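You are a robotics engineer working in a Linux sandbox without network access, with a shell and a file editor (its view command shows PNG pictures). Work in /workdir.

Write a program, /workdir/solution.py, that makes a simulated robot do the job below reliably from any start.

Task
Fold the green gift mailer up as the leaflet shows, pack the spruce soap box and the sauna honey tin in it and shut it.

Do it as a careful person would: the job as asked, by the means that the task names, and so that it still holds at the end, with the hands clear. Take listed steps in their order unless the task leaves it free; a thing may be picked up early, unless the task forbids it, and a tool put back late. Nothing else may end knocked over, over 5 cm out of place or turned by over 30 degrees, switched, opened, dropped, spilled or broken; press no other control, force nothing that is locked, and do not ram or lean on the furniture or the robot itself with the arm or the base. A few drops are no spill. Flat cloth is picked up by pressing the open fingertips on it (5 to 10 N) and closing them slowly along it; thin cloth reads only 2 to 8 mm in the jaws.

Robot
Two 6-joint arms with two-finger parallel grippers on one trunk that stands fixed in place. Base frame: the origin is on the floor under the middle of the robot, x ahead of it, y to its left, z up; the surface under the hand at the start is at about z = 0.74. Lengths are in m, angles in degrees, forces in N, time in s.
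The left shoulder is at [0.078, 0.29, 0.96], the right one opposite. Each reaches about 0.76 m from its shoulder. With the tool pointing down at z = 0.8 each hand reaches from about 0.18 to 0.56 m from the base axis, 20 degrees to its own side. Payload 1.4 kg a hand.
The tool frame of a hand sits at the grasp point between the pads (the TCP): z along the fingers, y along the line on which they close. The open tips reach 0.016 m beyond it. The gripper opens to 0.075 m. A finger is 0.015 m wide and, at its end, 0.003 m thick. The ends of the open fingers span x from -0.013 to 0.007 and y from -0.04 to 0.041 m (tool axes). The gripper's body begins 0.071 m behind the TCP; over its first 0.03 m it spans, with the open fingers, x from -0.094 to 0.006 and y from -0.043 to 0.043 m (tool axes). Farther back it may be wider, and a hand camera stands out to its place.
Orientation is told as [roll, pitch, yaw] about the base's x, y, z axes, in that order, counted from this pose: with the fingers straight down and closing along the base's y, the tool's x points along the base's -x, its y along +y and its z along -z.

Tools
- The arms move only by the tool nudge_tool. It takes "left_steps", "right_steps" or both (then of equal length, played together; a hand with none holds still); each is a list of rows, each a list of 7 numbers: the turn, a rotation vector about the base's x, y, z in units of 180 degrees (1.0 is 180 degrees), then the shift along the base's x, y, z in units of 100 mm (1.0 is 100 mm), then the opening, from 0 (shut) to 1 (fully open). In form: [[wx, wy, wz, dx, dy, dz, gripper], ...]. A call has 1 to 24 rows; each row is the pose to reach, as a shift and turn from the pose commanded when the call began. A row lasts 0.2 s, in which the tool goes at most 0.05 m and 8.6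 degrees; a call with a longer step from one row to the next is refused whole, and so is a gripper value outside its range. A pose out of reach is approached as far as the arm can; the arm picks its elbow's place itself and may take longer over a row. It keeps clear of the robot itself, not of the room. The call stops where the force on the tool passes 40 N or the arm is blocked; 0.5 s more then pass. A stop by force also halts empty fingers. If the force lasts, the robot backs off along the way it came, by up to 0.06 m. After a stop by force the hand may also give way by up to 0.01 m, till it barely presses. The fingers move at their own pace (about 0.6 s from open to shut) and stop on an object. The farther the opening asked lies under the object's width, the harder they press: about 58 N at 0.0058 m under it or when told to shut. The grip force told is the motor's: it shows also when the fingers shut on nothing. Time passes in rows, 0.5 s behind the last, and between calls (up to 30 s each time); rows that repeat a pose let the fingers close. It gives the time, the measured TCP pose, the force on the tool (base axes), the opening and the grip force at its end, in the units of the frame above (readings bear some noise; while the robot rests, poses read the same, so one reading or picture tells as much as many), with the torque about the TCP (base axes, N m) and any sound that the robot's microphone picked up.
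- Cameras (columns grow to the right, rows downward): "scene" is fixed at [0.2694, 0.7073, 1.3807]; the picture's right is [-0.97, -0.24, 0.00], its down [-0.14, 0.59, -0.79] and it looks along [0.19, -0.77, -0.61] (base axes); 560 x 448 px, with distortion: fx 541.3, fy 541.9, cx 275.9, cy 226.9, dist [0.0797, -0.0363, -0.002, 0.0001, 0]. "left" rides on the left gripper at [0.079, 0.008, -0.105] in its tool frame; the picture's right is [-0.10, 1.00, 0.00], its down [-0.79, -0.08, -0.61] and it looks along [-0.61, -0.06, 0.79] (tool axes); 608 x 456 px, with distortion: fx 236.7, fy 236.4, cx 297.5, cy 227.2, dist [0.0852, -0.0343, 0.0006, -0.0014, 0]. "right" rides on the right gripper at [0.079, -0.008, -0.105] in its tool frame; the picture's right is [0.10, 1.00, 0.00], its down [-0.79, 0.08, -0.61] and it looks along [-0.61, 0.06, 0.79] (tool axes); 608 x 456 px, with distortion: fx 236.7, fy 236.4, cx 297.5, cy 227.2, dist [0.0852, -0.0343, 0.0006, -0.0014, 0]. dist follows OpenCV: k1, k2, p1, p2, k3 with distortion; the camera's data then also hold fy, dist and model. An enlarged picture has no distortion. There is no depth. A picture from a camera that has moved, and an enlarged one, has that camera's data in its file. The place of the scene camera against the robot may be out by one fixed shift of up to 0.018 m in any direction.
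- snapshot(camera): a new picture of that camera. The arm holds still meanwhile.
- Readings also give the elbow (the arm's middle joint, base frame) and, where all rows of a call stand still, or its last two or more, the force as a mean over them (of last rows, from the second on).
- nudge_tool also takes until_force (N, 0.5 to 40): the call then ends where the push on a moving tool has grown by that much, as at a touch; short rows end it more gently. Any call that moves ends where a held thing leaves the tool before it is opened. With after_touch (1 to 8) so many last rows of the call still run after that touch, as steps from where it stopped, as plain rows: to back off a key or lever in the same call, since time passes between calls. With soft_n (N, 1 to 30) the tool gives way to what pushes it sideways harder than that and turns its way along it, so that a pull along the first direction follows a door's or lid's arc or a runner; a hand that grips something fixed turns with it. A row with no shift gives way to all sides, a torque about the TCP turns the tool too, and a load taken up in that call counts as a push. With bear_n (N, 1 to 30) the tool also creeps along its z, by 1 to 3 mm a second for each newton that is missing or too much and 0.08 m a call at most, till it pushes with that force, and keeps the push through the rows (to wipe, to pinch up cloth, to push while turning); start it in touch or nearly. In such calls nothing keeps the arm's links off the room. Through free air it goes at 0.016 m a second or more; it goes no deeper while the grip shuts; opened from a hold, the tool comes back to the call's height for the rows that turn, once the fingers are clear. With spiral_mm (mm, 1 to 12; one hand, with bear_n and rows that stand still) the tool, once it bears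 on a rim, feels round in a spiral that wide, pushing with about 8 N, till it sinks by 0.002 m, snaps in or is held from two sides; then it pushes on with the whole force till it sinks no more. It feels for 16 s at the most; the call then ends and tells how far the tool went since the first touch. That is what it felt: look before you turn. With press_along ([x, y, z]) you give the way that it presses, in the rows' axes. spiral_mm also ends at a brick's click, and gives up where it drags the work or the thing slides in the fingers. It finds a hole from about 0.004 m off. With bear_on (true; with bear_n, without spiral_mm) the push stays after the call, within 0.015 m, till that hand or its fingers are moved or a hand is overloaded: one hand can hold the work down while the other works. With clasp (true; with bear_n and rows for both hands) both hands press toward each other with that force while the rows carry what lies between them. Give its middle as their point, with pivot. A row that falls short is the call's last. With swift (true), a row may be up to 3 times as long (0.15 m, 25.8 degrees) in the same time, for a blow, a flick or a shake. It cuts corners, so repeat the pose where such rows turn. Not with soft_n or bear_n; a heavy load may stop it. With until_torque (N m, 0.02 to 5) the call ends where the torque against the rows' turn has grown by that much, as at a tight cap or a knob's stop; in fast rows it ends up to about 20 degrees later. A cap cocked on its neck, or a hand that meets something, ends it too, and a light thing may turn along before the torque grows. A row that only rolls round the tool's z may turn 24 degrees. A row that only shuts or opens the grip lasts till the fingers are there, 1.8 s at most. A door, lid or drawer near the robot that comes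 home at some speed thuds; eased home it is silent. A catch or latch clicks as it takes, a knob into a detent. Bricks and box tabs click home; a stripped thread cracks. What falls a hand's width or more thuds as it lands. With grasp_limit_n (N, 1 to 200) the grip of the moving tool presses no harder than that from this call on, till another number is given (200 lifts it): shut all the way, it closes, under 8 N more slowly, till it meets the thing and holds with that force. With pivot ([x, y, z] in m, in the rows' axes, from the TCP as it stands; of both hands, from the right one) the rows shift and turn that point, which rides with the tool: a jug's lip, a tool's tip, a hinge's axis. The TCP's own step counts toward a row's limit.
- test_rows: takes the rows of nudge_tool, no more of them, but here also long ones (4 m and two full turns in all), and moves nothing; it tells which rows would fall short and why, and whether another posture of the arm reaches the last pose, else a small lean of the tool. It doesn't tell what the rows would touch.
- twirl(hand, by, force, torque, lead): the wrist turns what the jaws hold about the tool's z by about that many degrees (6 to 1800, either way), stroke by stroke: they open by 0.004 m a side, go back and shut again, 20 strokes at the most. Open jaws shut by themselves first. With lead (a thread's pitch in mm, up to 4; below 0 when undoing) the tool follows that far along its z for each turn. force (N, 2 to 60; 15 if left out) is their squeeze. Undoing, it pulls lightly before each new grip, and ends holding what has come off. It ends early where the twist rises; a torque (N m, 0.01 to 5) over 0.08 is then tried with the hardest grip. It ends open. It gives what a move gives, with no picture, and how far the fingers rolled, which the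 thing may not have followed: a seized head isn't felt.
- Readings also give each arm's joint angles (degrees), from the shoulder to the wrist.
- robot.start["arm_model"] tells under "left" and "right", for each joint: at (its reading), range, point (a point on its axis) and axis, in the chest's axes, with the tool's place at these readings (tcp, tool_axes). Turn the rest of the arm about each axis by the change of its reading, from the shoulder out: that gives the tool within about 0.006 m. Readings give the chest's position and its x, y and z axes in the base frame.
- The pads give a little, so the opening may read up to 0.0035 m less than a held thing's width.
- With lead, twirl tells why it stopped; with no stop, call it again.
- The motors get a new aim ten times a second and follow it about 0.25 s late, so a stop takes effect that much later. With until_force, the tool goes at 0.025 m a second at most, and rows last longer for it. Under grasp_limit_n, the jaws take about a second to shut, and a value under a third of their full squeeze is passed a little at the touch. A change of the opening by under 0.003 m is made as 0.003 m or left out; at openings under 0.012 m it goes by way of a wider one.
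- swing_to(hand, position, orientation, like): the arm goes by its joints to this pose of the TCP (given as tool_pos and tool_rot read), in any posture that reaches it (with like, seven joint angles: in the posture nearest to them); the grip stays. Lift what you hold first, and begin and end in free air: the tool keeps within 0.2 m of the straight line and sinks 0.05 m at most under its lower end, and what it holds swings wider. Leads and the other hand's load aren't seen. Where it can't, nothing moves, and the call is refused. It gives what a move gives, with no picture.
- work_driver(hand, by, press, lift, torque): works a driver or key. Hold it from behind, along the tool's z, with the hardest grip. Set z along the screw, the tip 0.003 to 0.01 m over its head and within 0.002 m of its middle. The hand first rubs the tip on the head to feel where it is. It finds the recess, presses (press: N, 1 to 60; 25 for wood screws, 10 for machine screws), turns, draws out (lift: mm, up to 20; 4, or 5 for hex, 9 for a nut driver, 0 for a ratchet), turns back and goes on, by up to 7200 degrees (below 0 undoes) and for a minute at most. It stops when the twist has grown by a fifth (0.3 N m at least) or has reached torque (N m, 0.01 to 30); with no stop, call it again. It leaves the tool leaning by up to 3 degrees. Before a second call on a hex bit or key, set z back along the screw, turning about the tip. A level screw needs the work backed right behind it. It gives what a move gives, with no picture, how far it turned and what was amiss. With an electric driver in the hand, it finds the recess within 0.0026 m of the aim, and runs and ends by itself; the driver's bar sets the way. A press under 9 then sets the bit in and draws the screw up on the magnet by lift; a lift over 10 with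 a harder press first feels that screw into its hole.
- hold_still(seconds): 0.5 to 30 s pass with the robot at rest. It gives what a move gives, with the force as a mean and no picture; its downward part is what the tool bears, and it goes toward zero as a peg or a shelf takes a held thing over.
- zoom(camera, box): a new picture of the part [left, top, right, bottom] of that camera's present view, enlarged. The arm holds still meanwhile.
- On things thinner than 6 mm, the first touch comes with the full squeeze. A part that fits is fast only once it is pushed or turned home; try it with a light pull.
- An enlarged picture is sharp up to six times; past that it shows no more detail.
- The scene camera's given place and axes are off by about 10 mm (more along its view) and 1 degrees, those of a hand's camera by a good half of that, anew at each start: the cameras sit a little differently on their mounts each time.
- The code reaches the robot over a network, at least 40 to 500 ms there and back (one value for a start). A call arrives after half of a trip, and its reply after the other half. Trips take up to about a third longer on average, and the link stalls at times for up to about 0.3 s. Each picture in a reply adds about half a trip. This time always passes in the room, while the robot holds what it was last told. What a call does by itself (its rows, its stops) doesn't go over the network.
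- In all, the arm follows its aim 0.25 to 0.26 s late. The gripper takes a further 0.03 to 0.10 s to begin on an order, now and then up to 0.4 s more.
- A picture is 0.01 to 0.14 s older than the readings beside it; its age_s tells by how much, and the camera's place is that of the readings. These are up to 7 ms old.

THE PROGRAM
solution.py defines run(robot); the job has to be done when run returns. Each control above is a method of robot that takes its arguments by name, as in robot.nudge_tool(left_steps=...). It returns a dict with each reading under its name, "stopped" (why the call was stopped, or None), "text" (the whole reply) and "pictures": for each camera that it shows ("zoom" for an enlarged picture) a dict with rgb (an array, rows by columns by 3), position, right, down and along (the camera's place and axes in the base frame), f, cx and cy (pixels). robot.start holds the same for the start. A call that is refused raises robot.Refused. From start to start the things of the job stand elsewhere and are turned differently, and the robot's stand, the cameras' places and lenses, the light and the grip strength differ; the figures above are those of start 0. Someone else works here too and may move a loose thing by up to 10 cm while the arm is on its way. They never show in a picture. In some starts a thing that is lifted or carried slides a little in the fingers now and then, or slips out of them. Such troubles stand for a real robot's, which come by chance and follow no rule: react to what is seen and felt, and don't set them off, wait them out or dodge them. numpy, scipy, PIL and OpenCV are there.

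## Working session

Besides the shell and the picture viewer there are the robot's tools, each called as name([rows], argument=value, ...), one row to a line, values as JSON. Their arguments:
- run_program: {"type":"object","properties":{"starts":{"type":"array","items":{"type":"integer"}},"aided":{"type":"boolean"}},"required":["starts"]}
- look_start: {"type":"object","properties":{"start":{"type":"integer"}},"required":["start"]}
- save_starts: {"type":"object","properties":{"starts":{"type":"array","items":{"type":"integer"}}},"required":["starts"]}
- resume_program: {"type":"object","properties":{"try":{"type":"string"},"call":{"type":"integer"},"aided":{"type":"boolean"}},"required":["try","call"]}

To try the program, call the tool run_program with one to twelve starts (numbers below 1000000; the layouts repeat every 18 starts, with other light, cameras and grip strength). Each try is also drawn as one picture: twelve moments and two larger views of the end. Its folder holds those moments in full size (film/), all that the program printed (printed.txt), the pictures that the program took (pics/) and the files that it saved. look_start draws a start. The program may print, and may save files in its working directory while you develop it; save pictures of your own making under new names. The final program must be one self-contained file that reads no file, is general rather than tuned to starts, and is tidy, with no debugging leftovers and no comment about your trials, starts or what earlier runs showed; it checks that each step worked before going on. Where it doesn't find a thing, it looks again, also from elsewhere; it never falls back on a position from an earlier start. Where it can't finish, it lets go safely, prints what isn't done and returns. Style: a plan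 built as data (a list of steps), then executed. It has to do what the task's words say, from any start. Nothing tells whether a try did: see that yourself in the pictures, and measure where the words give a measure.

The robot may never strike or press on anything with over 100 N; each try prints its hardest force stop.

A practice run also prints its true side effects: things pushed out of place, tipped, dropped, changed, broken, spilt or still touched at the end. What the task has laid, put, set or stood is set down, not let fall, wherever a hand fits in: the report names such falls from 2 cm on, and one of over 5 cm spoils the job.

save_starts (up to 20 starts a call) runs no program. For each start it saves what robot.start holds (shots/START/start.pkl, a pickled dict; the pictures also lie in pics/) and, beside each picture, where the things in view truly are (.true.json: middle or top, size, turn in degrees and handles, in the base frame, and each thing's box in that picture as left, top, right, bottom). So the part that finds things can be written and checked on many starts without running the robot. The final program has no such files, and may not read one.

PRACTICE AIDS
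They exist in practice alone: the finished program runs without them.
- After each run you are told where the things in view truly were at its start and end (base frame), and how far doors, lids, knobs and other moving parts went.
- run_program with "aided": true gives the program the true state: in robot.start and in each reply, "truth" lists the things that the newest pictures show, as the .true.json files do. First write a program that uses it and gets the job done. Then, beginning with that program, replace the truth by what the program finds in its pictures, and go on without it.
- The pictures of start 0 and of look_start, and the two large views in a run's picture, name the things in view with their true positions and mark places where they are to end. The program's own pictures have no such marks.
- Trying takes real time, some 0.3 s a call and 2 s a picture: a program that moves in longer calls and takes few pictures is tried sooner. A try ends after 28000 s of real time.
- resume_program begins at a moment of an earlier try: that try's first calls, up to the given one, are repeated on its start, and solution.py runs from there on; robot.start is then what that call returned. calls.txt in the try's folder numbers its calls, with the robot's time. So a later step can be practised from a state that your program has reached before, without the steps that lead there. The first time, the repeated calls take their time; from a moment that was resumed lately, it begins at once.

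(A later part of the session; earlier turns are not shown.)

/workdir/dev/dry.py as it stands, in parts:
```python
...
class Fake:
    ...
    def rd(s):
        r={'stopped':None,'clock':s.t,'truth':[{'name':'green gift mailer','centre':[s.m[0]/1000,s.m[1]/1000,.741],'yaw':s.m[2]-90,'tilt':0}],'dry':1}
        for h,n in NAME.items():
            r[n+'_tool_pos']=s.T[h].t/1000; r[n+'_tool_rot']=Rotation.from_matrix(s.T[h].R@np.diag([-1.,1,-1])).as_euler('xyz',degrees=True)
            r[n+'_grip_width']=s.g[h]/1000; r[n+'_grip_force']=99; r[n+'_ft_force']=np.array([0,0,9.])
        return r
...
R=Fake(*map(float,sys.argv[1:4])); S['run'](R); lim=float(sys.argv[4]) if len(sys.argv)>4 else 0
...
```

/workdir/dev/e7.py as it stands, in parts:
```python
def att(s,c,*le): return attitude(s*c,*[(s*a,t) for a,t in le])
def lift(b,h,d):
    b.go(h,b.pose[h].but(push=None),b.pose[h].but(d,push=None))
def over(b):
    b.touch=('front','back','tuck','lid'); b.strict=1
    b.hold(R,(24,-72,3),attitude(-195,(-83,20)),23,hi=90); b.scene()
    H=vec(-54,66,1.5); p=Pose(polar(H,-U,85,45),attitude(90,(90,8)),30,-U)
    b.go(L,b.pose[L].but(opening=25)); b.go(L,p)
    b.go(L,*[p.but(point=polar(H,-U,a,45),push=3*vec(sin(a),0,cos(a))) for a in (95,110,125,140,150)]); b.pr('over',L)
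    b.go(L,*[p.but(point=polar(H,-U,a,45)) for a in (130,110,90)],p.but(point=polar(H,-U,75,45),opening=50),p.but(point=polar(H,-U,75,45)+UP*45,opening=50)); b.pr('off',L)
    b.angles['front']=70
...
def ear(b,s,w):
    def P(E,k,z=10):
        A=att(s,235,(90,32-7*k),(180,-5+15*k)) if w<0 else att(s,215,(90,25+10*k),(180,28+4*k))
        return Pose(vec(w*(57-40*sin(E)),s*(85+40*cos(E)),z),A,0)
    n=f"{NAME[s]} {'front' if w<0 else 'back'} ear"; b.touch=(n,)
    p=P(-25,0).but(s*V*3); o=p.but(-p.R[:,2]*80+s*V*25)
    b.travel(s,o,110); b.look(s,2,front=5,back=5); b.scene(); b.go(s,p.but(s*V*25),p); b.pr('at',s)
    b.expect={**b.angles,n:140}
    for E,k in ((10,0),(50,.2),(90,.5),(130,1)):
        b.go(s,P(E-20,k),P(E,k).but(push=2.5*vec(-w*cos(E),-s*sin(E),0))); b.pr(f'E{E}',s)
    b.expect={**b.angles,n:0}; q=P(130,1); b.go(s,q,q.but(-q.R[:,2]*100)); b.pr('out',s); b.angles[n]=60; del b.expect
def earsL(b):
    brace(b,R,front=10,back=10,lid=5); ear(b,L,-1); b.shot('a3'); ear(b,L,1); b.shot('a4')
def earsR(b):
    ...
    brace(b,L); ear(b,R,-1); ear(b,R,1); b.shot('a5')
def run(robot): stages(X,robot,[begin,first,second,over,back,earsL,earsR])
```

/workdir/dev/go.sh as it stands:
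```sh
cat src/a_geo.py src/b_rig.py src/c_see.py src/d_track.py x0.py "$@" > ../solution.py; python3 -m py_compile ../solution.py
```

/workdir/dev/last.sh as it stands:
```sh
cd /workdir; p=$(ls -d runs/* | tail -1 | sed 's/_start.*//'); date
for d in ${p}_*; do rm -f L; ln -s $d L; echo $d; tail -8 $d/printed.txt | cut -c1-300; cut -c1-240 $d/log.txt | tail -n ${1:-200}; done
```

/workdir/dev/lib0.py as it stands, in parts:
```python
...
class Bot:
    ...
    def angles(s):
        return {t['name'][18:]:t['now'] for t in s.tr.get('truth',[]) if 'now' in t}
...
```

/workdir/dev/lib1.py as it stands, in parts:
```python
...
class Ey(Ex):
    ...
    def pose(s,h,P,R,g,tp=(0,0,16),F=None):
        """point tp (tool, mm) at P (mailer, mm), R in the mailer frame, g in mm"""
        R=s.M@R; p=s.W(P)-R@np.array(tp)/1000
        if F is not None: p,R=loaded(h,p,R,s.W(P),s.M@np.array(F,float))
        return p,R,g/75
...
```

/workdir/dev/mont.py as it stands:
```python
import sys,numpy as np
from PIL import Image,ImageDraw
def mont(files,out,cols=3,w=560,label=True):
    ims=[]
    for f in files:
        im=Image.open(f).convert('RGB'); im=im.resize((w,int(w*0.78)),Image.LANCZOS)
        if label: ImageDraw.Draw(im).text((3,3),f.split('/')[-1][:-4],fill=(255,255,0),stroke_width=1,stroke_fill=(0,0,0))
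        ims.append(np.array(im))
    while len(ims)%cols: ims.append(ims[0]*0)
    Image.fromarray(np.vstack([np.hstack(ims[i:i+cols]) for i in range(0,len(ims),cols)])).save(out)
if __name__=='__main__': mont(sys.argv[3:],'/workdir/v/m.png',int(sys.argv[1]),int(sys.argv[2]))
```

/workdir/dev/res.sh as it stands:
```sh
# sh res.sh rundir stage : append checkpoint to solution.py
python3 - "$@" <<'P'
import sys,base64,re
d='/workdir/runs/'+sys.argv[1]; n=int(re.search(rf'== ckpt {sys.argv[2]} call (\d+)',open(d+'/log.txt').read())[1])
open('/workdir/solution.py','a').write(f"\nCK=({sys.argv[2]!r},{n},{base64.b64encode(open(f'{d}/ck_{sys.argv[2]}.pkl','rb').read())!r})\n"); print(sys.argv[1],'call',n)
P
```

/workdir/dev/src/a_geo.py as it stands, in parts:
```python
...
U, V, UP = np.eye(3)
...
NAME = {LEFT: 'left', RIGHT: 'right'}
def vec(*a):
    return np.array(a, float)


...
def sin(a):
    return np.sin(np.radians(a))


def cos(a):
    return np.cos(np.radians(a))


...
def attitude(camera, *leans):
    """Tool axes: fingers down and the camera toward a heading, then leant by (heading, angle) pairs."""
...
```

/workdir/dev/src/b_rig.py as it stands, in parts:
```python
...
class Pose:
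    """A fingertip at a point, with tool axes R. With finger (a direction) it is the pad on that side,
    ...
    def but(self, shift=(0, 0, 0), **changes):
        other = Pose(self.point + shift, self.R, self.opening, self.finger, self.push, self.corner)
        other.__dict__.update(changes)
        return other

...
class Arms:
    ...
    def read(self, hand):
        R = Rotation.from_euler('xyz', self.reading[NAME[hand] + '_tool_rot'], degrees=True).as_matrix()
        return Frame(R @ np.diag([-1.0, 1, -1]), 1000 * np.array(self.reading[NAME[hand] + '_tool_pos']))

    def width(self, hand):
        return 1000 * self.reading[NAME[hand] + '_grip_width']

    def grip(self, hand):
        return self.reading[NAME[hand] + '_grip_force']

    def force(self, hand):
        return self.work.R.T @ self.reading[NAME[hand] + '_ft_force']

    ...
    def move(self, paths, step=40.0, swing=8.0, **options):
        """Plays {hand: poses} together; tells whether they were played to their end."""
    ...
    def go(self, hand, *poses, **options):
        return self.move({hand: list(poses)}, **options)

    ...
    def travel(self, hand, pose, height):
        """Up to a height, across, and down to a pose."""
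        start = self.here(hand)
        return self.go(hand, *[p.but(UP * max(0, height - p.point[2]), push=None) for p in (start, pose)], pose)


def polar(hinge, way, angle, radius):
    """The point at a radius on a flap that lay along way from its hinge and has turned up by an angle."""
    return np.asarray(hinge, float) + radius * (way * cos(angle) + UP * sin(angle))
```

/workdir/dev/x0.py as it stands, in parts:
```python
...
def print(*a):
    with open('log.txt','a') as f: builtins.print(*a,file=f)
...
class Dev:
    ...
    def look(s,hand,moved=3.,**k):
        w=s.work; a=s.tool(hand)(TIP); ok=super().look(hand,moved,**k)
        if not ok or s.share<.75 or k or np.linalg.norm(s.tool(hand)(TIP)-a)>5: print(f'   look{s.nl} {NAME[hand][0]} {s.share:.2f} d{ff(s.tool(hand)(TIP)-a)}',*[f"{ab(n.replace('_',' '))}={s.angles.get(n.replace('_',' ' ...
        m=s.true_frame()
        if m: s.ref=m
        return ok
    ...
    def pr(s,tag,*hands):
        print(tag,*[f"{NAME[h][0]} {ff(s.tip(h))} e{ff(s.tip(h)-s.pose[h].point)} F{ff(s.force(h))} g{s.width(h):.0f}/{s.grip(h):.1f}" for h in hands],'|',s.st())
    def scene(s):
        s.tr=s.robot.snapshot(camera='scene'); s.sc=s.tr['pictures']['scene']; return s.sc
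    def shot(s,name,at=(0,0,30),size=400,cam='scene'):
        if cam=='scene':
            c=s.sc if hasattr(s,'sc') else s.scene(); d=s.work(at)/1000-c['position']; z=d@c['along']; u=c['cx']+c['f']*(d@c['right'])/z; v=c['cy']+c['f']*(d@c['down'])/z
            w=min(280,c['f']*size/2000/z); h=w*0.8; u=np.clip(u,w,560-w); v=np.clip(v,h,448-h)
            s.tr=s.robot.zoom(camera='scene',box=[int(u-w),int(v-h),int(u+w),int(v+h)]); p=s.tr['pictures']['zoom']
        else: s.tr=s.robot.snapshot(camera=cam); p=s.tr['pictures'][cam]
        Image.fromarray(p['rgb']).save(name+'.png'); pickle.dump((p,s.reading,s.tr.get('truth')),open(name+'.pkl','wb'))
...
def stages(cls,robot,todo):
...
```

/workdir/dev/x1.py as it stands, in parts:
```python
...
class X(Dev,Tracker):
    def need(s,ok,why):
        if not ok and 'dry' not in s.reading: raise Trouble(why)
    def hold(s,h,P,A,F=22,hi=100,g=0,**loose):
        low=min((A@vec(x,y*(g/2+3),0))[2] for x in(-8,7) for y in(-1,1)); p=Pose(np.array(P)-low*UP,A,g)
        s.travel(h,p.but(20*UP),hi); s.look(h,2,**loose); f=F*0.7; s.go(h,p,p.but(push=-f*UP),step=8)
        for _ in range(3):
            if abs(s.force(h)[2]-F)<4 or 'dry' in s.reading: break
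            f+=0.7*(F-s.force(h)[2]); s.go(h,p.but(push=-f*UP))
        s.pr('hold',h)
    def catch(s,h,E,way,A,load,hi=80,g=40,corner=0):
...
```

```bash
cd /workdir/dev; sh last.sh
```

```text
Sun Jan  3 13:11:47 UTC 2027
runs/029_start13
   look8 r 0.63 d-2,3,2 | B=31 F=82 M0,0,4 y0 t4
hold r 20,-75,3 e-4,-3,-2 F0,0,24 g0/45.8 | B=31 F=84 M0,0,2 y0 t2
over l -8,61,28 e7,-5,4 F-7,2,10 g30/0.6 | B=30 F=137 lfe=-4 rfe=-4 M11,3,0 y-6 t0
off l -53,58,84 e12,-8,-6 F0,-0,-2 g50/0.1 | B=30 F=70 M11,3,0 y-6 t0
== ckpt over call 33 t=41.3
   look9 l 0.75 d-26,-8,1 F=81 B=30 | B=30 M11,3,1 y-6 t0
hold l -2,178,0 e8,-1,-7 F4,-0,23 g60/0.1 | B=30
   look10 r 0.95 d-4,4,-0 B=28 L=1 | B=30 F=69
hook r 228,-41,122 e2,1,-1 F7,3,1 g0/46.2 | B=37 F=69
90 r 62,-49,195 e8,1,-2 F5,2,1 g0/46.4 | B=80 F=69 L=9 T=2
135 r -85,-51,135 e-5,-1,-1 F2,0,0 g0/45.9 | F=69 L=9 T=2
155 r -125,-52,81 e-7,-2,-1 F1,-0,1 g0/45.8 | F=69 lbe=-2 L=27 T=2
ret r 166,-48,217 e-3,2,-1 F1,0,-2 g0/45.8 | B=68 F=69 L=10
== ckpt back call 49 t=64.6
   look11 r 0.98 d1,-5,0 F=69 B=74 L=1 | B=68 F=69 L=10
hold r -2,-40,5 e-2,-5,-1 F-4,-4,24 g60/0.0 | B=68 F=69 L=10
   look12 l 1.01 d4,-0,0 F=72 B=75 | B=68 F=69 L=10
at l -71,128,10 e3,4,-0 F-0,7,4 g0/46.3 | B=68 F=69 lfe=-2 L=10
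E10 l -35,124,11 e15,-1,1 F-5,1,2 g0/46.1 | B=68 F=76 lfe=33 L=10
E50 l -15,104,13 e11,-6,3 F-6,1,1 g0/45.9 | B=68 F=75 lfe=69
E90 l -13,78,10 e4,-7,0 F-4,1,0 g0/46.5 | B=68 F=65 lfe=100 L=10
E130 l -25,53,7 e2,-6,-3 F5,0,-2 g0/46.0 | B=68 F=52 lfe=135 L=10
out l -25,99,97 e17,-3,-2 F3,-0,-1 g0/46.5 | B=68 F=53 lfe=68 L=10
   look13 l 0.96 d-2,1,2 F=72 B=74 | B=68 F=53 L=10
at l 85,131,6 e11,6,-4 F-5,5,2 g0/46.3 | B=68 F=53 lbe=-8 L=10
E10 l 64,130,6 e14,5,-4 F4,5,2 g0/46.0 | B=72 F=53 lbe=12 lfe=68
E50 l 40,118,5 e14,7,-5 F3,5,-0 g0/45.9 | B=74 F=53 lbe=39 lfe=68
E90 l 26,82,8 e9,-3,-2 F3,0,-1 g0/46.4 | B=71 F=53 lbe=94 lfe=68
E130 l 36,60,7 e9,1,-3 F-4,3,1 g0/45.8 | B=50 F=53 lbe=134 lfe=68
out l -1,114,77 e16,-2,-2 F3,-2,-2 g0/45.9 | B=49 F=53 lbe=67 lfe=68
== ckpt earsL call 74 t=94.0
   look14 l 0.69 d0,-4,-2 | B=49 F=53 lbe=67 lfe=68 L=8
hold l 4,33,-1 e4,-2,-6 F1,1,26 g60/0.1 | B=49 F=53 lbe=67 lfe=68 L=8
   look15 r 0.85 d3,5,1 F=55 B=59 | B=49 F=53 lbe=67 lfe=68 L=8
at r -84,-127,8 e-10,-3,-2 F-1,-6,2 g0/45.8 | B=49 F=53 lbe=67 lfe=68 L=8 rfe=-2
E10 r -50,-127,7 e-0,-3,-3 F-2,-4,2 g0/46.1 | B=49 F=66 lbe=67 lfe=68 L=8 rfe=18
E50 r -27,-110,10 e-0,1,0 F-4,-1,2 g0/46.1 | B=49 F=69 lbe=67 lfe=68 L=8 rfe=53
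E90 r -24,-83,11 e-7,2,1 F-0,-1,-2 g0/45.9 | B=49 F=62 lbe=67 lfe=68 L=8 rfe=97
E130 r -35,-59,8 e-9,0,-2 F3,-2,-3 g0/46.2 | B=49 F=50 lbe=67 lfe=68 L=8 rfe=146
out r -30,-100,99 e12,2,-1 F-1,-0,-1 g0/45.6 | B=49 F=53 lbe=67 lfe=68 L=8 rfe=74
   look16 r 0.81 d-2,-1,1 F=55 B=54 | B=49 F=53 lbe=67 lfe=68 L=8 rfe=74
at r 71,-130,7 e-3,-6,-3 F-6,-10,12 g0/45.8 | B=39 F=53 lbe=67 lfe=68 rbe=-4 rfe=74 M2,2,0 y2 t0
E10 r 45,-122,6 e-5,2,-4 F-1,-0,-0 g0/46.0 | B=49 F=53 lbe=67 lfe=68 L=8 rfe=74 M2,3,0 y2 t0
E50 r 17,-107,7 e-9,3,-3 F1,-0,-2 g0/46.3 | B=49 F=53 lbe=67 lfe=68 L=8 rfe=74 M2,3,0 y2 t0
E90 r 13,-80,12 e-4,5,2 F-1,0,2 g0/46.1 | B=49 F=53 lbe=67 lfe=68 L=8 rfe=74 M2,3,0 y2 t0
E130 r 29,-58,13 e3,1,3 F-1,-1,3 g0/46.1 | B=49 F=53 lbe=67 lfe=68 L=8 rfe=74 M2,3,0 y2 t0
out r -4,-117,83 e13,-1,3 F2,1,-0 g0/45.9 | B=49 F=53 lbe=67 lfe=68 L=8 rfe=74 M2,3,0 y2 t0
== ckpt earsR call 99 t=126.5
```

```bash
cd /workdir/dev; python3 - <<'E'
s=open('e7.py').read()
s=s.replace("((10,0),(50,.2),(90,.5),(130,1))","((10,0),(50,.2),(95,.6))").replace("q=P(130,1)","q=P(90,.6)").replace("b.angles[n]=60","b.angles[n]=50")
s=s.replace("b.go(s,P(E-20,k),P(E,k).but(push=2.5*vec(-w*cos(E),-s*sin(E),0))); b.pr(f'E{E}',s)","b.go(s,P(E-20,k),P(E,k).but(push=2.5*vec(-w*cos(E),-s*sin(E),0)))\n    b.pr(f'E{E}',s)")
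s=s.replace("ear(b,L,-1); b.shot('a3'); ear(b,L,1); b.shot('a4')","ear(b,L,-1); ear(b,L,1)")
s=s[:s.index('def run(')]+'''
def wallpt(s,O,psi,r,u=0,off=0):
    n=s*V; k=polar((u,s*88.2,1.5),n,O,61.1); k=polar(k,n,(O+psi)/2,6.7); return polar(polar(k,n,psi,r),n,psi-90,off)
def side1(b,s=L):
    n=s*V; N=NAME[s]; b.touch=(N+' inner',N+' outer',N+' top')
    lift(b,-s,(0,0,30)) if b.pose[-s].push is not None else 0
    b.move({s:Pose((0,s*200,120),att(s,180,(90,12)),40),-s:Pose((0,-s*110,130),att(-s,180,(90,15),(180,15)),0)})
    b.hold(-s,(0,-s*50,3),att(-s,180,(90,12),(180,15)),23,hi=100)
    A=att(s,180,(90,12)); p,f=b.catch(s,vec(0,s*214.5,0),n,A,6,hi=100); H=vec(0,s*88.2,0); b.expect=dict(b.angles)
    b.go(s,*[p.but(point=polar(H,n,a,126),push=-(n*cos(a)+UP*sin(a))*(f-2)+1.5*(UP*cos(a)-n*sin(a))) for a in (1,2,4,8,16,24,32)]); b.pr('arc',s)
    b.go(s,*[p.but(point=polar(H,n,a,124),push=-(n*cos(a)+UP*sin(a))*(f-2)+1.5*(UP*cos(a)-n*sin(a))) for a in (40,48,56)]); b.pr('arc',s)
    b.go(s,*[p.but(point=polar(H,n,a,r)) for a,r in [(48,122),(40,124),(30,128),(20,138)]],Pose((0,s*224,25),A,66,n)); b.pr('down',s)
def side2(b,s=L):
    n=s*V; H=vec(0,s*88.2,0); A=att(s,180,(90,10)); p=Pose(H,A,66,n)
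    for a in (25,40,55,72):
        b.go(s,p.but(point=polar(H,n,a,124)+A[:,2]*22,push=-n*3,opening=66 if a<50 else 40)); b.pr(f'a{a}',s)
    b.need(b.grip(s)>.3,'not hooked')
    p=b.pose[s].but(push=None); b.go(s,*[p.but(opening=g) for g in (30,20,10,0,0)]); b.pr('pinch',s)
    b.need(b.width(s)>.8,'no pinch')
    b.go(s,*[Pose(wallpt(s,O,90+t,37),att(s,180,(-90,t))) for O,t in [(55,0),(35,5),(15,10),(0,15),(0,22)]]); b.pr('low',s); b.shot('a6')
    b.go(s,Pose(wallpt(s,15,100,37),att(s,180,(-90,10)))); b.go(s,b.pose[s].but(opening=40)); b.go(s,b.pose[s].but(UP*50)); b.pr('free',s)
def roll(b,s=L):
    n=s*V
    def P(O,psi,g,t,r=48,u=-10):
        return Pose(wallpt(s,O,psi,r,u,1.5)+n*np.interp(psi,[150,200],[3,0]),att(s,180,(90,t),(180,8)),g,-n)
    p=P(15,65,75,12); b.go(s,p.but(UP*50),p)
    for a in [(20,80,75,12),(45,120,75,12),(65,160,75,10),(80,195,70,5),(86,225,50,0),(90,250,26,0)]:
        b.go(s,P(*a)); b.pr(f'r{a[1]}',s)
        if a[1] in(160,225): b.shot(f'r{a[1]}')
    q=Pose((-10,s*85,16),att(s,180,(180,8)),0); b.go(s,q.but(opening=14),q,q); b.pr('squeeze',s); print(b.reading['text'][-300:])
    b.go(s,q.but(opening=35)); b.pr('open',s); b.go(s,q.but(UP*90,opening=35)); b.pr('up',s); b.shot('a7')
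def run(robot): stages(X,robot,[begin,first,second,over,back,earsL,earsR,side1,side2,roll])
'''
open('e7.py','w').write(s)
E
sh go.sh x1.py e7.py; python3 dry.py 375 -134 -21 | grep -v ear:; sh res.sh 029_start13 back
```

```text
029_start13 call 49Traceback (most recent call last):
  File "/workdir/dev/dry.py", line 33, in <module>
    R=Fake(*map(float,sys.argv[1:4])); S['run'](R); lim=float(sys.argv[4]) if len(sys.argv)>4 else 0
                                       ~~~~~~~~^^^
  File "<string>", line 791, in run
  File "<string>", line 672, in stages
  File "<string>", line 789, in roll
KeyError: 'text'
```

```bash
cd /workdir/dev; sed -i "s/r={'stopped':None,/r={'text':'','stopped':None,/" dry.py; sh go.sh x1.py e7.py; python3 dry.py 375 -134 -21 | grep -v ear:; sh res.sh 029_start13 back
```

```text
side1:766 cL:left back ear=3
side2:775 jL=4 jload=4 cL:left wing=4
side2:779 jL=-99
side2:780 jL=-99
roll:790 cL:left front ear=7
time 146
029_start13 call 49
```

```bash
cd /workdir/dev; python3 - <<'E'
s=open('e7.py').read()
s=s.replace("""b.go(s,*[Pose(wallpt(s,O,90+t,37),att(s,180,(-90,t))) for O,t in [(55,0),(35,5),(15,10),(0,15),(0,22)]]); b.pr('low',s); b.shot('a6')
    b.go(s,Pose(wallpt(s,15,100,37),att(s,180,(-90,10)))); b.go(s,b.pose[s].but(opening=40)); b.go(s,b.pose[s].but(UP*50)); b.pr('free',s)""",
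"""b.go(s,*[Pose(wallpt(s,O,90-t,37),att(s,180,(90,t),(180,8))) for O,t in [(55,10),(35,6),(15,3),(0,0)]]); b.pr('low',s)
    p=b.pose[s].but(opening=3,finger=n); b.go(s,p.but(opening=30))
    b.go(s,*[p.but(point=wallpt(s,0,a,40),opening=30,push=2*(n*cos(a+90)+UP*sin(a+90))) for a in (100,120)]); b.pr('lean',s); b.shot('a6')
    b.go(s,p.but(point=wallpt(s,10,100,40),opening=30),p.but(point=wallpt(s,20,80,40),opening=50)); b.go(s,b.pose[s].but(UP*50)); b.pr('free',s)""")
s=s.replace("A=att(s,180,(90,10)); p=Pose(H,A,66,n)","A=att(s,180,(90,12),(180,8)); p=Pose(H,A,66,n)")
open('e7.py','w').write(s)
E
sh go.sh x1.py e7.py; python3 dry.py 375 -134 -21 | grep -v ear:; sh res.sh 029_start13 back
```

```text
side1:766 cL:left back ear=3
roll:792 cL:left front ear=7
time 146
029_start13 call 49
```

resume_program(try="029_start13", call=49, aided=true)

```text
start 13: the program ran to its end; ended at 165 s after 81 calls; force stops 0; side effects: gift box is still touched; picture: runs/030_start13/film.png
truly, at the start (base frame, m): green gift mailer middle [0.351, -0.133, 0.741], turned -106.0 degrees; spruce soap box middle [0.27, 0.183, 0.753], turned -91.0 degrees; green gift mailer inside top [0.355, -0.134, 0.743], turned -106.0 degrees; sauna honey tin middle [0.363, 0.175, 0.753], turned -101.0 degrees; green gift mailer front wall middle [0.27, -0.11, 0.741], turned to 0.0 degrees (shut 90.0, open 0.0); green gift mailer left front ear middle [0.3, -0.006, 0.741], turned to -0.0 degrees (shut 90.0, open 0.0); green gift mailer left outer wall middle [0.383, -0.018, 0.741], turned to -0.0 degrees (shut 90.0, open 0.0); green gift mailer back wall middle [0.432, -0.156, 0.741], turned to -0.0 degrees (shut 90.0, open 0.0); green gift mailer right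 front ear middle [0.241, -0.215, 0.741], turned to -0.0 degrees (shut 90.0, open 0.0); green gift mailer right outer wall middle [0.318, -0.247, 0.741], turned to -0.0 degrees (shut 90.0, open 0.0); green gift mailer left wall top middle [0.392, 0.014, 0.741], turned to 0.0 degrees (shut 90.0, open 0.0); green gift mailer left back ear middle [0.46, -0.051, 0.741], turned to 0.0 degrees (shut 90.0, open 0.0); small order tray middle [0.315, 0.179, 0.745], turned -95.0 degrees; green gift mailer right wall top middle [0.309, -0.28, 0.741], turned to 0.0 degrees (shut 90.0, open 0.0); green gift mailer right back ear middle [0.401, -0.26, 0.741], turned to 0.0 degrees (shut 90.0, open 0.0); green gift mailer left inner wall middle [0.401, 0.046, 0.741], turned to 0.0 degrees (shut 90.0, open 0.0)
truly, at the end (base frame, m): green gift mailer middle [0.384, -0.12, 0.741], turned -110.0 degrees; spruce soap box middle [0.27, 0.183, 0.753], turned -91.0 degrees; green gift mailer inside top [0.387, -0.122, 0.743], turned -110.0 degrees; sauna honey tin middle [0.363, 0.175, 0.753], turned -101.0 degrees; green gift mailer right outer wall middle [0.342, -0.232, 0.742], turned to 0.0 degrees (shut 90.0, open 0.0); green gift mailer right front ear middle [0.298, -0.194, 0.776], turned to 53.4 degrees (shut 90.0, open 0.0); green gift mailer front wall middle [0.317, -0.096, 0.767], turned to 56.5 degrees (shut 90.0, open 0.0); green gift mailer left front ear middle [0.367, -0.008, 0.776], turned to 52.2 degrees (shut 90.0, open 0.0); green gift mailer right back ear middle [0.414, -0.248, 0.763], turned to -1.3 degrees (shut 90.0, open 0.0); green gift mailer back wall middle [0.453, -0.146, 0.765], turned to 50.1 degrees (shut 90.0, open 0.0); green gift mailer right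 wall top middle [0.33, -0.264, 0.742], turned to 0.0 degrees (shut 90.0, open 0.0); green gift mailer left back ear middle [0.474, -0.047, 0.775], turned to 47.9 degrees (shut 90.0, open 0.0); green gift mailer left outer wall middle [0.425, -0.01, 0.751], turned to 18.0 degrees (shut 90.0, open 0.0); green gift mailer left inner wall middle [0.443, 0.038, 0.79], turned to 7.9 degrees (shut 90.0, open 0.0); green gift mailer left wall top middle [0.436, 0.019, 0.763], turned to 28.1 degrees (shut 90.0, open 0.0); green gift mailer left lid wing middle [0.532, -0.07, 0.833], turned to 0.0 degrees (shut 90.0, open 0.0)
truly, parts that move: green gift mailer front wall turns from 90 (shut) to 0 (open) degrees: 0 at the start, 0 to 137.2 on the way, 56.5 at the end; green gift mailer left front ear turns from 90 (shut) to 0 (open) degrees: -0 at the start, -3.9 to 106 on the way, 52.2 at the end; green gift mailer left outer wall turns from 90 (shut) to 0 (open) degrees: -0 at the start, -0.5 to 63.9 on the way, 18 at the end; green gift mailer back wall turns from 90 (shut) to 0 (open) degrees: -0 at the start, -0 to 79.9 on the way, 50.1 at the end; green gift mailer right front ear turns from 90 (shut) to 0 (open) degrees: -0 at the start, -3.9 to 107.8 on the way, 53.4 at the end; green gift mailer right outer wall turns from 90 (shut) to 0 (open) degrees: -0 at the start, -0 to 0.9 on the way, 0 at the end; green gift mailer left wall top turns from 90 (shut) to 0 (open) degrees: 0 at the start, -0.3 to 66 on the way, 28.1 at the end; green gift mailer left back ear turns from 90 (shut) to 0 (open) degrees: 0 at the start, -6.4 to 98 on the way, 47.9 at the end
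```

```bash
cd /workdir/dev; sh last.sh
```

```text
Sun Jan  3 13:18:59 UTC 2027
runs/030_start13
   look11 r 0.99 d2,-5,0 F=69 B=73 L=2 | B=68 F=69 L=10
hold r -2,-39,4 e-2,-4,-2 F-4,-3,27 g60/0.0 | B=68 F=69 L=10
   look12 l 0.98 d4,-0,0 F=72 B=75 | B=68 F=69 L=10
at l -71,128,9 e3,4,-1 F1,7,4 g0/45.9 | B=68 F=68 lfe=-3 L=10
E95 l -15,74,11 e2,-8,1 F-2,1,-1 g0/46.0 | B=68 F=64 lfe=106 L=10
out l -9,126,93 e14,-5,-5 F-0,1,-1 g0/46.1 | B=68 F=57 lfe=52
   look13 l 0.96 d-3,-0,2 F=72 B=74 | B=68 F=57 L=10
at l 85,129,10 e11,5,-0 F-5,5,2 g0/46.4 | B=68 F=57 lbe=-6 L=10
E95 l 26,76,10 e9,-6,-0 F2,1,0 g0/46.1 | B=67 F=57 lbe=98 lfe=52
out l -9,135,82 e17,-2,-2 F4,-0,-1 g0/46.3 | B=53 F=57 lbe=48 lfe=52
== ckpt earsL call 69 t=91.1
   look14 l 0.74 d0,-2,-2 | B=53 F=57 lbe=48 lfe=52 L=8
hold l 4,34,-0 e4,-1,-6 F-0,1,25 g60/0.0 | B=53 F=57 lbe=48 lfe=52 L=8
   look15 r 0.89 d3,6,0 F=59 B=63 | B=53 F=57 lbe=48 lfe=52 L=8
at r -80,-128,9 e-6,-4,-1 F-1,-6,4 g0/46.4 | B=53 F=57 lbe=48 lfe=52 L=8
E95 r -23,-78,13 e-6,3,3 F0,-1,-2 g0/46.0 | B=53 F=65 lbe=48 lfe=52 L=8 rfe=108
out r -14,-131,95 e9,1,-4 F-1,0,-2 g0/45.8 | B=53 F=57 lbe=48 lfe=52 L=8 rfe=54
   look16 r 0.87 d-1,-0,1 F=59 B=58 | B=53 F=57 lbe=48 lfe=52 L=8 rfe=54
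at r 64,-125,9 e-10,-1,-1 F-5,-5,7 g0/46.3 | B=47 F=57 lbe=48 lfe=52 L=8 rbe=-6 rfe=54 M2,1,0 y1 t0
E95 r 13,-77,12 e-4,5,2 F-0,-1,2 g0/46.0 | B=49 F=57 lbe=48 lfe=52 L=8 rfe=54 M2,1,0 y1 t0
out r -11,-137,87 e16,-0,3 F1,0,0 g0/45.6 | B=49 F=57 lbe=48 lfe=52 L=8 rfe=54 M2,1,0 y1 t0
== ckpt earsR call 92 t=120.4
   look17 r 0.75 d-7,-21,-0 | B=50 F=57 lbe=48 lfe=52 rfe=53 M2,17,1 y2 t0
hold r -5,-55,5 e-5,-5,-1 F-1,-4,24 g0/45.8 | B=50 F=57 lbe=48 lfe=52 rfe=53
   look18 l 0.96 d7,3,3 | B=50 F=57 lbe=48 lfe=52 rfe=53
push0 8.0 -3.0 l 9,207,2 e9,-7,5 F2,10,3 g40/4.2 | B=50 F=57 lbe=48 lfe=52 rfe=53
arc l 10,177,65 e10,-18,-2 F-1,3,-1 g39/0.7 | B=50 F=57 lbe=48 lfe=52 li=21 lo=7 lt=36 rfe=53
arc l 11,138,102 e11,-19,-1 F-7,2,-1 g39/0.3 | B=50 F=57 lbe=48 lfe=52 li=18 lo=38 lt=34 rfe=53
down l 9,219,24 e9,-5,-1 F3,-0,0 g66/0.1 | B=50 F=57 lbe=48 lfe=52 li=7 lo=15 lt=16 rfe=53
== ckpt side1 call 106 t=140.9
a25 l 4,185,30 e1,-11,-1 F5,-0,-0 g66/0.7 | B=50 F=57 lbe=48 lfe=52 li=11 lo=15 lt=21 rfe=53
a40 l 15,165,55 e12,-13,-4 F1,0,-2 g66/0.2 | B=50 F=57 lbe=48 lfe=52 li=10 lo=30 lt=22 rfe=53
a55 l 13,141,76 e10,-14,-4 F1,1,-2 g40/0.1 | B=50 F=57 lbe=51 lfe=55 li=13 lo=41 lt=26 rfe=53
a72 l 15,108,100 e12,-14,3 F-5,2,0 g40/0.5 | B=50 F=57 lbe=71 lfe=73 li=12 lo=64 lt=26 rfe=53
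pinch l 13,126,95 e10,4,-2 F5,1,3 g2/60.0 | B=50 F=56 lbe=65 lfe=67 li=8 lo=56 lt=20 rfe=53
low l 11,149,46 e11,-5,2 F-6,3,2 g2/60.1 | B=50 F=56 lbe=48 lfe=52 li=24 lo=2 lt=66 rfe=53
lean l 14,137,46 e14,4,4 F-5,7,4 g30/2.5 | B=50 F=56 lbe=48 lfe=52 li=13 lo=33 lt=51 rfe=53
free l 16,154,113 e16,-2,-4 F0,-0,-1 g50/0.0 | B=50 F=56 lbe=48 lfe=52 li=8 lo=22 lt=30 rfe=53
== ckpt side2 call 117 t=152.8
r80 l 1,161,70 e11,-2,-4 F-1,-0,-2 g75/0.0 | B=50 F=56 lbe=48 lfe=52 li=8 lo=18 lt=28 rfe=53
r120 l 2,106,93 e12,-7,-1 F-6,1,1 g75/0.1 | B=50 F=56 lbe=48 lfe=52 li=8 lo=18 lt=28 rfe=53
r160 l 1,63,80 e11,-6,-1 F-6,1,0 g75/0.1 | B=50 F=56 lbe=48 lfe=52 li=8 lo=18 lt=28 rfe=53
r195 l 1,41,55 e11,-7,-0 F-7,3,0 g70/0.0 | B=50 F=56 lbe=48 lfe=52 li=8 lo=18 lt=28 rfe=53
r225 l 1,45,33 e11,-7,0 F-6,3,-0 g50/0.1 | B=50 F=56 lbe=48 lfe=52 li=8 lo=18 lt=28 rfe=53
r250 l 0,60,21 e10,-4,1 F-5,3,0 g26/0.0 | B=50 F=56 lbe=48 lfe=52 li=8 lo=18 lt=28 rfe=53
squeeze l -2,81,13 e8,-4,-3 F7,-3,-1 g0/44.2 | B=50 F=56 lbe=48 lfe=52 li=8 lo=18 lt=28 rfe=53
ht_grip_force: 45.9
right_joint angles: [18.5, 27.6, 0.0, 128.1, 9.3, 88.9, 35.2]
right_elbow: [0.1951, -0.2551, 1.194]
left joints allow a turn about the tool's z of: [20.0, -100.0]
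chest position: [-0.0002, 0.0001, 0.96]
chest axes: [[1.0, 0.0, 0.0003], [0.0, 1.0, -0.0001], [-0.0003, 0.0001, 1.0]]
open l -1,82,13 e9,-3,-3 F-1,0,-1 g35/0.1 | B=50 F=56 lbe=48 lfe=52 li=8 lo=18 lt=28 rfe=53
up l 6,80,101 e16,-5,-5 F1,-1,-1 g35/0.0 | B=50 F=56 lbe=48 lfe=52 li=8 lo=18 lt=28 rfe=53
== ckpt roll call 130 t=164.8
```

```bash
cd /workdir/dev; python3 - <<'E'
s=open('e7.py').read()
s=s.replace("p=P(15,65,75,12); b.go(s,p.but(UP*50),p)","p=P(18,52,75,12).but(n*12); b.go(s,p.but(UP*65-n*10),p.but(UP*20+n*8),p); b.pr('at',s)")
s=s.replace("print(b.reading['text'][-300:])","print([(k,v) for k,v in b.reading.items() if 'sound' in k or 'heard' in k])")
open('e7.py','w').write(s)
E
sh go.sh x1.py e7.py; python3 dry.py 384 -120 -20 | grep roll; sh res.sh 030_start13 side2
```

```text
roll:792 cL:left front ear=7
030_start13 call 117
```

resume_program(try="030_start13", call=117, aided=true)

```text
start 13: the program ran to its end; ended at 163 s after 12 calls; force stops 1, the hardest at 40 N; side effects: gift box is still touched; gift box left side is still touched; gift box left inner is still touched; picture: runs/031_start13/film.png
truly, at the start (base frame, m): green gift mailer middle [0.351, -0.133, 0.741], turned -106.0 degrees; spruce soap box middle [0.27, 0.183, 0.753], turned -91.0 degrees; green gift mailer inside top [0.355, -0.134, 0.743], turned -106.0 degrees; sauna honey tin middle [0.363, 0.175, 0.753], turned -101.0 degrees; green gift mailer front wall middle [0.27, -0.11, 0.741], turned to 0.0 degrees (shut 90.0, open 0.0); green gift mailer left front ear middle [0.3, -0.006, 0.741], turned to -0.0 degrees (shut 90.0, open 0.0); green gift mailer left outer wall middle [0.383, -0.018, 0.741], turned to -0.0 degrees (shut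 90.0, open 0.0); green gift mailer back wall middle [0.432, -0.156, 0.741], turned to -0.0 degrees (shut 90.0, open 0.0); green gift mailer right front ear middle [0.241, -0.215, 0.741], turned to -0.0 degrees (shut 90.0, open 0.0); green gift mailer right outer wall middle [0.318, -0.247, 0.741], turned to -0.0 degrees (shut 90.0, open 0.0); green gift mailer left wall top middle [0.392, 0.014, 0.741], turned to 0.0 degrees (shut 90.0, open 0.0); green gift mailer left back ear middle [0.46, -0.051, 0.741], turned to 0.0 degrees (shut 90.0, open 0.0); small order tray middle [0.315, 0.179, 0.745], turned -95.0 degrees; green gift mailer right wall top middle [0.309, -0.28, 0.741], turned to 0.0 degrees (shut 90.0, open 0.0); green gift mailer right back ear middle [0.401, -0.26, 0.741], turned to 0.0 degrees (shut 90.0, open 0.0); green gift mailer left inner wall middle [0.401, 0.046, 0.741], turned to 0.0 degrees (shut 90.0, open 0.0)
truly, at the end (base frame, m): green gift mailer middle [0.384, -0.12, 0.741], turned -110.0 degrees; spruce soap box middle [0.27, 0.183, 0.753], turned -91.0 degrees; green gift mailer inside top [0.387, -0.122, 0.743], turned -110.0 degrees; sauna honey tin middle [0.363, 0.175, 0.753], turned -101.0 degrees; green gift mailer left wall top middle [0.407, -0.058, 0.802], turned to 16.7 degrees (shut 90.0, open 0.0); green gift mailer left inner wall middle [0.396, -0.086, 0.794], turned to 75.3 degrees (shut 90.0, open 0.0); green gift mailer left outer wall middle [0.411, -0.047, 0.771], turned to 108.5 degrees (shut 90.0, open 0.0); green gift mailer right outer wall middle [0.342, -0.232, 0.742], turned to 0.0 degrees (shut 90.0, open 0.0); green gift mailer left back ear middle [0.46, -0.074, 0.776], turned to 128.0 degrees (shut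 90.0, open 0.0); green gift mailer left front ear middle [0.354, -0.036, 0.776], turned to 131.3 degrees (shut 90.0, open 0.0); green gift mailer right front ear middle [0.296, -0.194, 0.776], turned to 53.4 degrees (shut 90.0, open 0.0); green gift mailer front wall middle [0.316, -0.095, 0.766], turned to 53.3 degrees (shut 90.0, open 0.0); green gift mailer right back ear middle [0.412, -0.247, 0.765], turned to -1.3 degrees (shut 90.0, open 0.0); green gift mailer back wall middle [0.451, -0.145, 0.767], turned to 54.6 degrees (shut 90.0, open 0.0); green gift mailer right wall top middle [0.33, -0.264, 0.742], turned to 0.0 degrees (shut 90.0, open 0.0); green gift mailer left lid wing middle [0.525, -0.067, 0.838], turned to 0.0 degrees (shut 90.0, open 0.0)
truly, parts that move: green gift mailer front wall turns from 90 (shut) to 0 (open) degrees: 0 at the start, 0 to 75.8 on the way, 53.3 at the end; green gift mailer left front ear turns from 90 (shut) to 0 (open) degrees: -0 at the start, -2.9 to 136.3 on the way, 131.3 at the end; green gift mailer left outer wall turns from 90 (shut) to 0 (open) degrees: -0 at the start, -0 to 109.9 on the way, 108.5 at the end; green gift mailer back wall turns from 90 (shut) to 0 (open) degrees: -0 at the start, -0 to 75.2 on the way, 54.6 at the end; green gift mailer right front ear turns from 90 (shut) to 0 (open) degrees: -0 at the start, -1.1 to 107.8 on the way, 53.4 at the end; green gift mailer right outer wall turns from 90 (shut) to 0 (open) degrees: -0 at the start, -0 to 0.1 on the way, 0 at the end; green gift mailer left wall top turns from 90 (shut) to 0 (open) degrees: 0 at the start, -0.3 to 66 on the way, 16.7 at the end; green gift mailer left back ear turns from 90 (shut) to 0 (open) degrees: 0 at the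 start, -6.4 to 131.5 on the way, 128 at the end
```

```bash
cd /workdir/dev; sh last.sh; cd ../L; python3 ../../dev/mont.py 3 520 r160.png r225.png a7.png
```

```text
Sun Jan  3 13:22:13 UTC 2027
runs/031_start13
at l -3,196,60 e7,-2,-1 F-0,0,1 g75/0.0 | B=50 F=56 lfe=52 li=8 lo=22 lt=30 rfe=53
r80 l 1,160,70 e11,-3,-5 F-0,-1,-1 g75/0.1 | B=50 F=56 lbe=48 lfe=52 li=14 lo=20 lt=49 rfe=53
r120 l 2,109,91 e12,-3,-2 F-5,1,-0 g75/0.1 | B=50 F=56 lbe=60 lfe=63 li=15 lo=51 lt=54 rfe=53
r160 l 2,64,82 e12,-5,1 F-6,3,3 g75/0.0 | B=48 F=56 lbe=87 lfe=81 li=21 lo=77 lt=63 rfe=53
r195 l 3,33,63 e13,-15,7 F-4,2,6 g70/0.5 | B=55 F=58 lbe=127 lfe=126 li=28 lo=106 lt=52 rfe=53
r225 l 1,29,53 e11,-22,20 F-3,1,25 g50/0.1 | B=57 F=56 lbe=131 lfe=136 li=52 lo=110 lt=35 rfe=53
r250 l -1,44,46 e9,-20,27 F-5,3,34 g35/53.3 | B=54 F=52 lbe=126 lfe=129 li=88 lo=109 lt=5 rfe=53
   ! stopped in row 2 (left hand): the force on the tool passed its limit at 40 N (the readings []
TROUBLE cutTraceback (most recent call last):
  File "/workdir/runs/031_start13/../../dev/mont.py", line 11, in <module>
    if __name__=='__main__': mont(sys.argv[3:],'/workdir/v/m.png',int(sys.argv[1]),int(sys.argv[2]))
                             ~~~~^^^^^^^^^^^^^^^^^^^^^^^^^^^^^^^^^^^^^^^^^^^^^^^^^^^^^^^^^^^^^^^^^^^
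  File "/workdir/runs/031_start13/../../dev/mont.py", line 6, in mont
    im=Image.open(f).convert('RGB'); im=im.resize((w,int(w*0.78)),Image.LANCZOS)
       ~~~~~~~~~~^^^
    fp = builtins.open(filename, "rb")
FileNotFoundError: [Errno 2] No such file or directory: 'a7.png'
```

```bash
cd /workdir/L; python3 /workdir/dev/mont.py 2 620 ../030_start13/a6.png r160.png r225.png trouble.png
```

```text
(no output)
```

View /workdir/v/m.png

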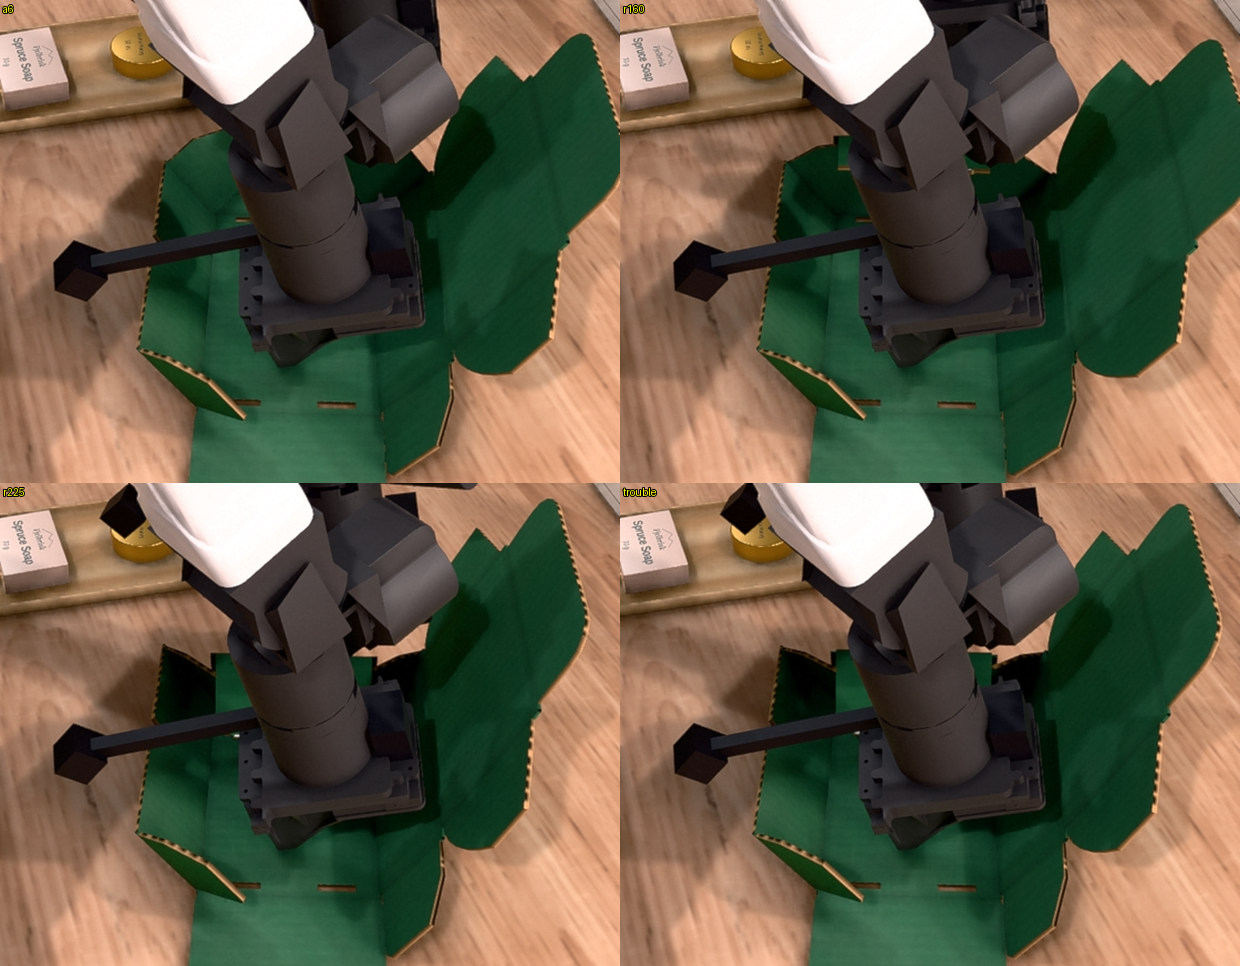

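```bash
cd /workdir/dev; python3 - <<'E'
s=open('e7.py').read()
a=s.index('def over(b):'); c=s.index('def wallpt')
s=s[:a]+'''def nrm(way,a): return way*cos(a+90)+UP*sin(a+90)
def crush(b,h,p,H,way,r):
    f=8
    for a in (150,158,164,168):
        b.go(h,p.but(point=polar(H,way,a,r)-2*nrm(way,a),push=f*(nrm(way,a)-UP)/2),step=6); b.pr(f'c{a}',h); f+=5
        if b.force(h)[2]>29: break
def over(b):
    b.touch=('front','back','tuck','lid'); b.strict=1
    b.hold(R,(24,-105,3),attitude(180,(180,8)),23,hi=100,g=60); b.scene()
    H=vec(-54,60,1.5); p=Pose(polar(H,-U,85,50),attitude(90,(90,12)),30,-U)
    b.go(L,b.pose[L].but(opening=25)); b.go(L,p)
    b.go(L,*[p.but(point=polar(H,-U,a,50),push=3*nrm(-U,a)) for a in (95,110,125,140)]); b.pr('over',L)
    crush(b,L,p,H,-U,52)
    b.go(L,*[p.but(point=polar(H,-U,a,50)) for a in (150,130,110,90)],p.but(point=polar(H,-U,80,50),opening=50),p.but(point=polar(H,-U,80,50)+UP*45,opening=50)); b.pr('off',L)
    b.angles.update({'front':84,'left front ear':-35,'right front ear':-35})
def back(b):
    lift(b,R,(0,-10,110))
    b.hold(L,(-10,179,3),attitude(88,(88,35)),23,hi=100,g=60,front=10,back=10)
    H=vec(54,-30,1.5); B0=b.angles['back']; b.expect={'front':80}
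    def P(B,r,t=0,deep=0,k=1):
        A=attitude(-184,(-125,28*k),(0,t)); return Pose(polar(H,U,B,r)+A[:,2]*deep-V*20*k,A,0,corner=7)
    b.go(R,P(B0,200).but((0,-60,30)),P(B0,236),P(B0,238,0,26)); b.look(R,2,back=5,lid=5); b.scene(); B0=b.angles['back']
    b.go(R,P(B0,236,0,26),P(B0,218,0,22),P(B0+12,218,0,22)); b.pr('hook',R)
    b.go(R,P(60,218,0,22),P(75,195,10),P(90,195,17),P(105,180,20),P(120,150,15,0,.7),P(130,100,5,0,.3),P(135,70,0,0,.1),P(138,50,0,0,0)); b.pr('138',R)
    crush(b,R,P(138,50,0,0,0).but(corner=0),H,U,52); b.shot('a1')
    b.go(R,*[P(*a) for a in((150,52,0,0,0),(135,70,0,0,.1),(125,110,5,0,.3),(115,170,15,0,.7),(100,190,20),(85,195,20),(70,200,15),(68,245,10))]); b.pr('ret',R); b.shot('a2')
    b.angles.update({'back':80,'left back ear':-35,'right back ear':-35}); del b.expect
    b.go(R,P(68,245,10).but((0,-120,0)),Pose((0,-180,130),att(R,180,(90,20)),0))
    lift(b,L,(0,30,100))
def brace(b,h,**k):
    b.hold(h,(0,30*h,3),att(h,90,(90,20)),23,hi=100,g=60,**k)
def ear(b,s,w):
    def P(E,k,z=10):
        A=att(s,235,(90,32-7*k),(180,-5+15*k)) if w<0 else att(s,215,(90,25+10*k),(180,28+4*k))
        return Pose(vec(w*(55-40*sin(E)),s*(85+40*cos(E)),z),A,0)
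    n=f"{NAME[s]} {'front' if w<0 else 'back'} ear"; b.touch=(n,)
    p=P(-60,0).but(w*U*5); o=P(-40,0).but(s*V*35+w*U*8)
    b.travel(s,o.but(-o.R[:,2]*70),110); b.look(s,2,front=5,back=5,**{n:10}); b.scene(); b.go(s,o,p.but(s*V*25),p); b.pr('at',s)
    b.expect={**b.angles,n:140}
    b.go(s,*[P(E,max(0,E/130)).but(push=2*vec(-w*cos(E),-s*sin(E),0)) for E in(-35,-10,15,40,65,90,110,125)]); b.pr('E',s)
    b.expect={**b.angles,n:100}; q=P(25,.2); b.go(s,*[P(E,E/130) for E in(100,75,50,25)],q.but(s*V*15),q.but(s*V*15-q.R[:,2]*90)); b.pr('out',s); b.angles[n]=60; del b.expect
def earsL(b):
    brace(b,R,front=10,back=10,lid=5); ear(b,L,-1); ear(b,L,1)
def earsR(b):
    lift(b,R,(0,-10,110)); b.go(L,b.pose[L].but(UP*30),Pose((0,80,130),att(L,120,(90,24)),60)); b.go(R,Pose((0,-170,130),att(R,180,(90,20)),0))
    brace(b,L); ear(b,R,-1); ear(b,R,1); b.shot('a5')
'''+s[c:]
s=s.replace("lift(b,-s,(0,0,30)) if b.pose[-s].push is not None else 0","[lift(b,h,(0,0,max(0,125-b.pose[h].point[2]))) for h in NAME]")
s=s.replace("b.go(s,P(*a)); b.pr(f'r{a[1]}',s)","b.go(s,P(*a).but(push=2*nrm(n,a[1]))); b.pr(f'r{a[1]}',s)").replace("        if a[1] in(160,225): b.shot(f'r{a[1]}')\n","")
s=s.replace("(65,160,75,10),(80,195,70,5),(86,225,50,0)","(62,160,75,10),(75,190,75,8),(82,210,62,4),(86,230,46,0)")
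s=s.replace("earsR,side1,side2,roll]","earsR]")
open('e7.py','w').write(s)
E
sh go.sh x1.py e7.py; python3 dry.py 362 -136 -17; sh res.sh 027_start13 second
```

```text
first:702 guard=13
brace:748>hold:680 cL:front=8 cL:tuck=2 cR:front=8 cR:tuck=0
earsL:760>ear:755 cL:left wing=5 cR:front=8 cL:left back ear=-1 cL:left front ear=0
earsL:760>ear:757 cL:left wing=1 cR:front=8 cL:left front ear=-0
earsL:760>ear:758 cL:left front ear=2 cR:front=8
earsR:762>lift:717 cR:front=8
earsR:762 cL:tuck=2 cR:tuck=1 hh=3
earsR:763>ear:755 cL:front=8 cR:right wing=5 cR:right back ear=-1 cR:right front ear=0
earsR:763>ear:757 cL:front=8 cR:right wing=1 cR:right front ear=-0
earsR:763>ear:758 cL:front=8 cR:right front ear=2
time 117
027_start13 call 25
```

```bash
cd /workdir/dev; python3 - <<'E'
s=open('e7.py').read()
s=s.replace("def over(b):","def park(b,h): b.travel(h,Pose((-10,170*h,135),att(h,130,(90,20)),b.opening[h]),125)\ndef over(b):")
s=s.replace("b.go(R,P(68,245,10).but((0,-120,0)),Pose((0,-180,130),att(R,180,(90,20)),0))","b.go(R,P(68,245,10).but((0,-170,0)),Pose((40,-220,170),att(R,160,(90,20)),0)); park(b,R)")
s=s.replace("lift(b,R,(0,-10,110)); b.go(L,b.pose[L].but(UP*30),Pose((0,80,130),att(L,120,(90,24)),60)); b.go(R,Pose((0,-170,130),att(R,180,(90,20)),0))","park(b,L); lift(b,R,(0,-10,110)); park(b,R)")
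s=s.replace("att(h,90,(90,20)),23,hi=100,g=60","att(h,90,(90,20)),23,hi=100,g=50")
s=s.replace("att(s,215,(90,25+10*k),(180,28+4*k))","att(s,215,(90,33+2*k),(180,24+8*k))")
open('e7.py','w').write(s)
E
sh go.sh x1.py e7.py; python3 dry.py 362 -136 -17; sh res.sh 027_start13 second
```

```text
first:702 guard=13
earsL:761>ear:756 cL:left back ear=-1 cL:left front ear=0
earsL:761>ear:758 cL:left front ear=-1
earsL:761>ear:759 cL:left front ear=1
earsR:764>ear:756 cR:right back ear=-1 cR:right front ear=0
earsR:764>ear:758 cR:right front ear=-1
earsR:764>ear:759 cR:right front ear=1
time 119
027_start13 call 25
```

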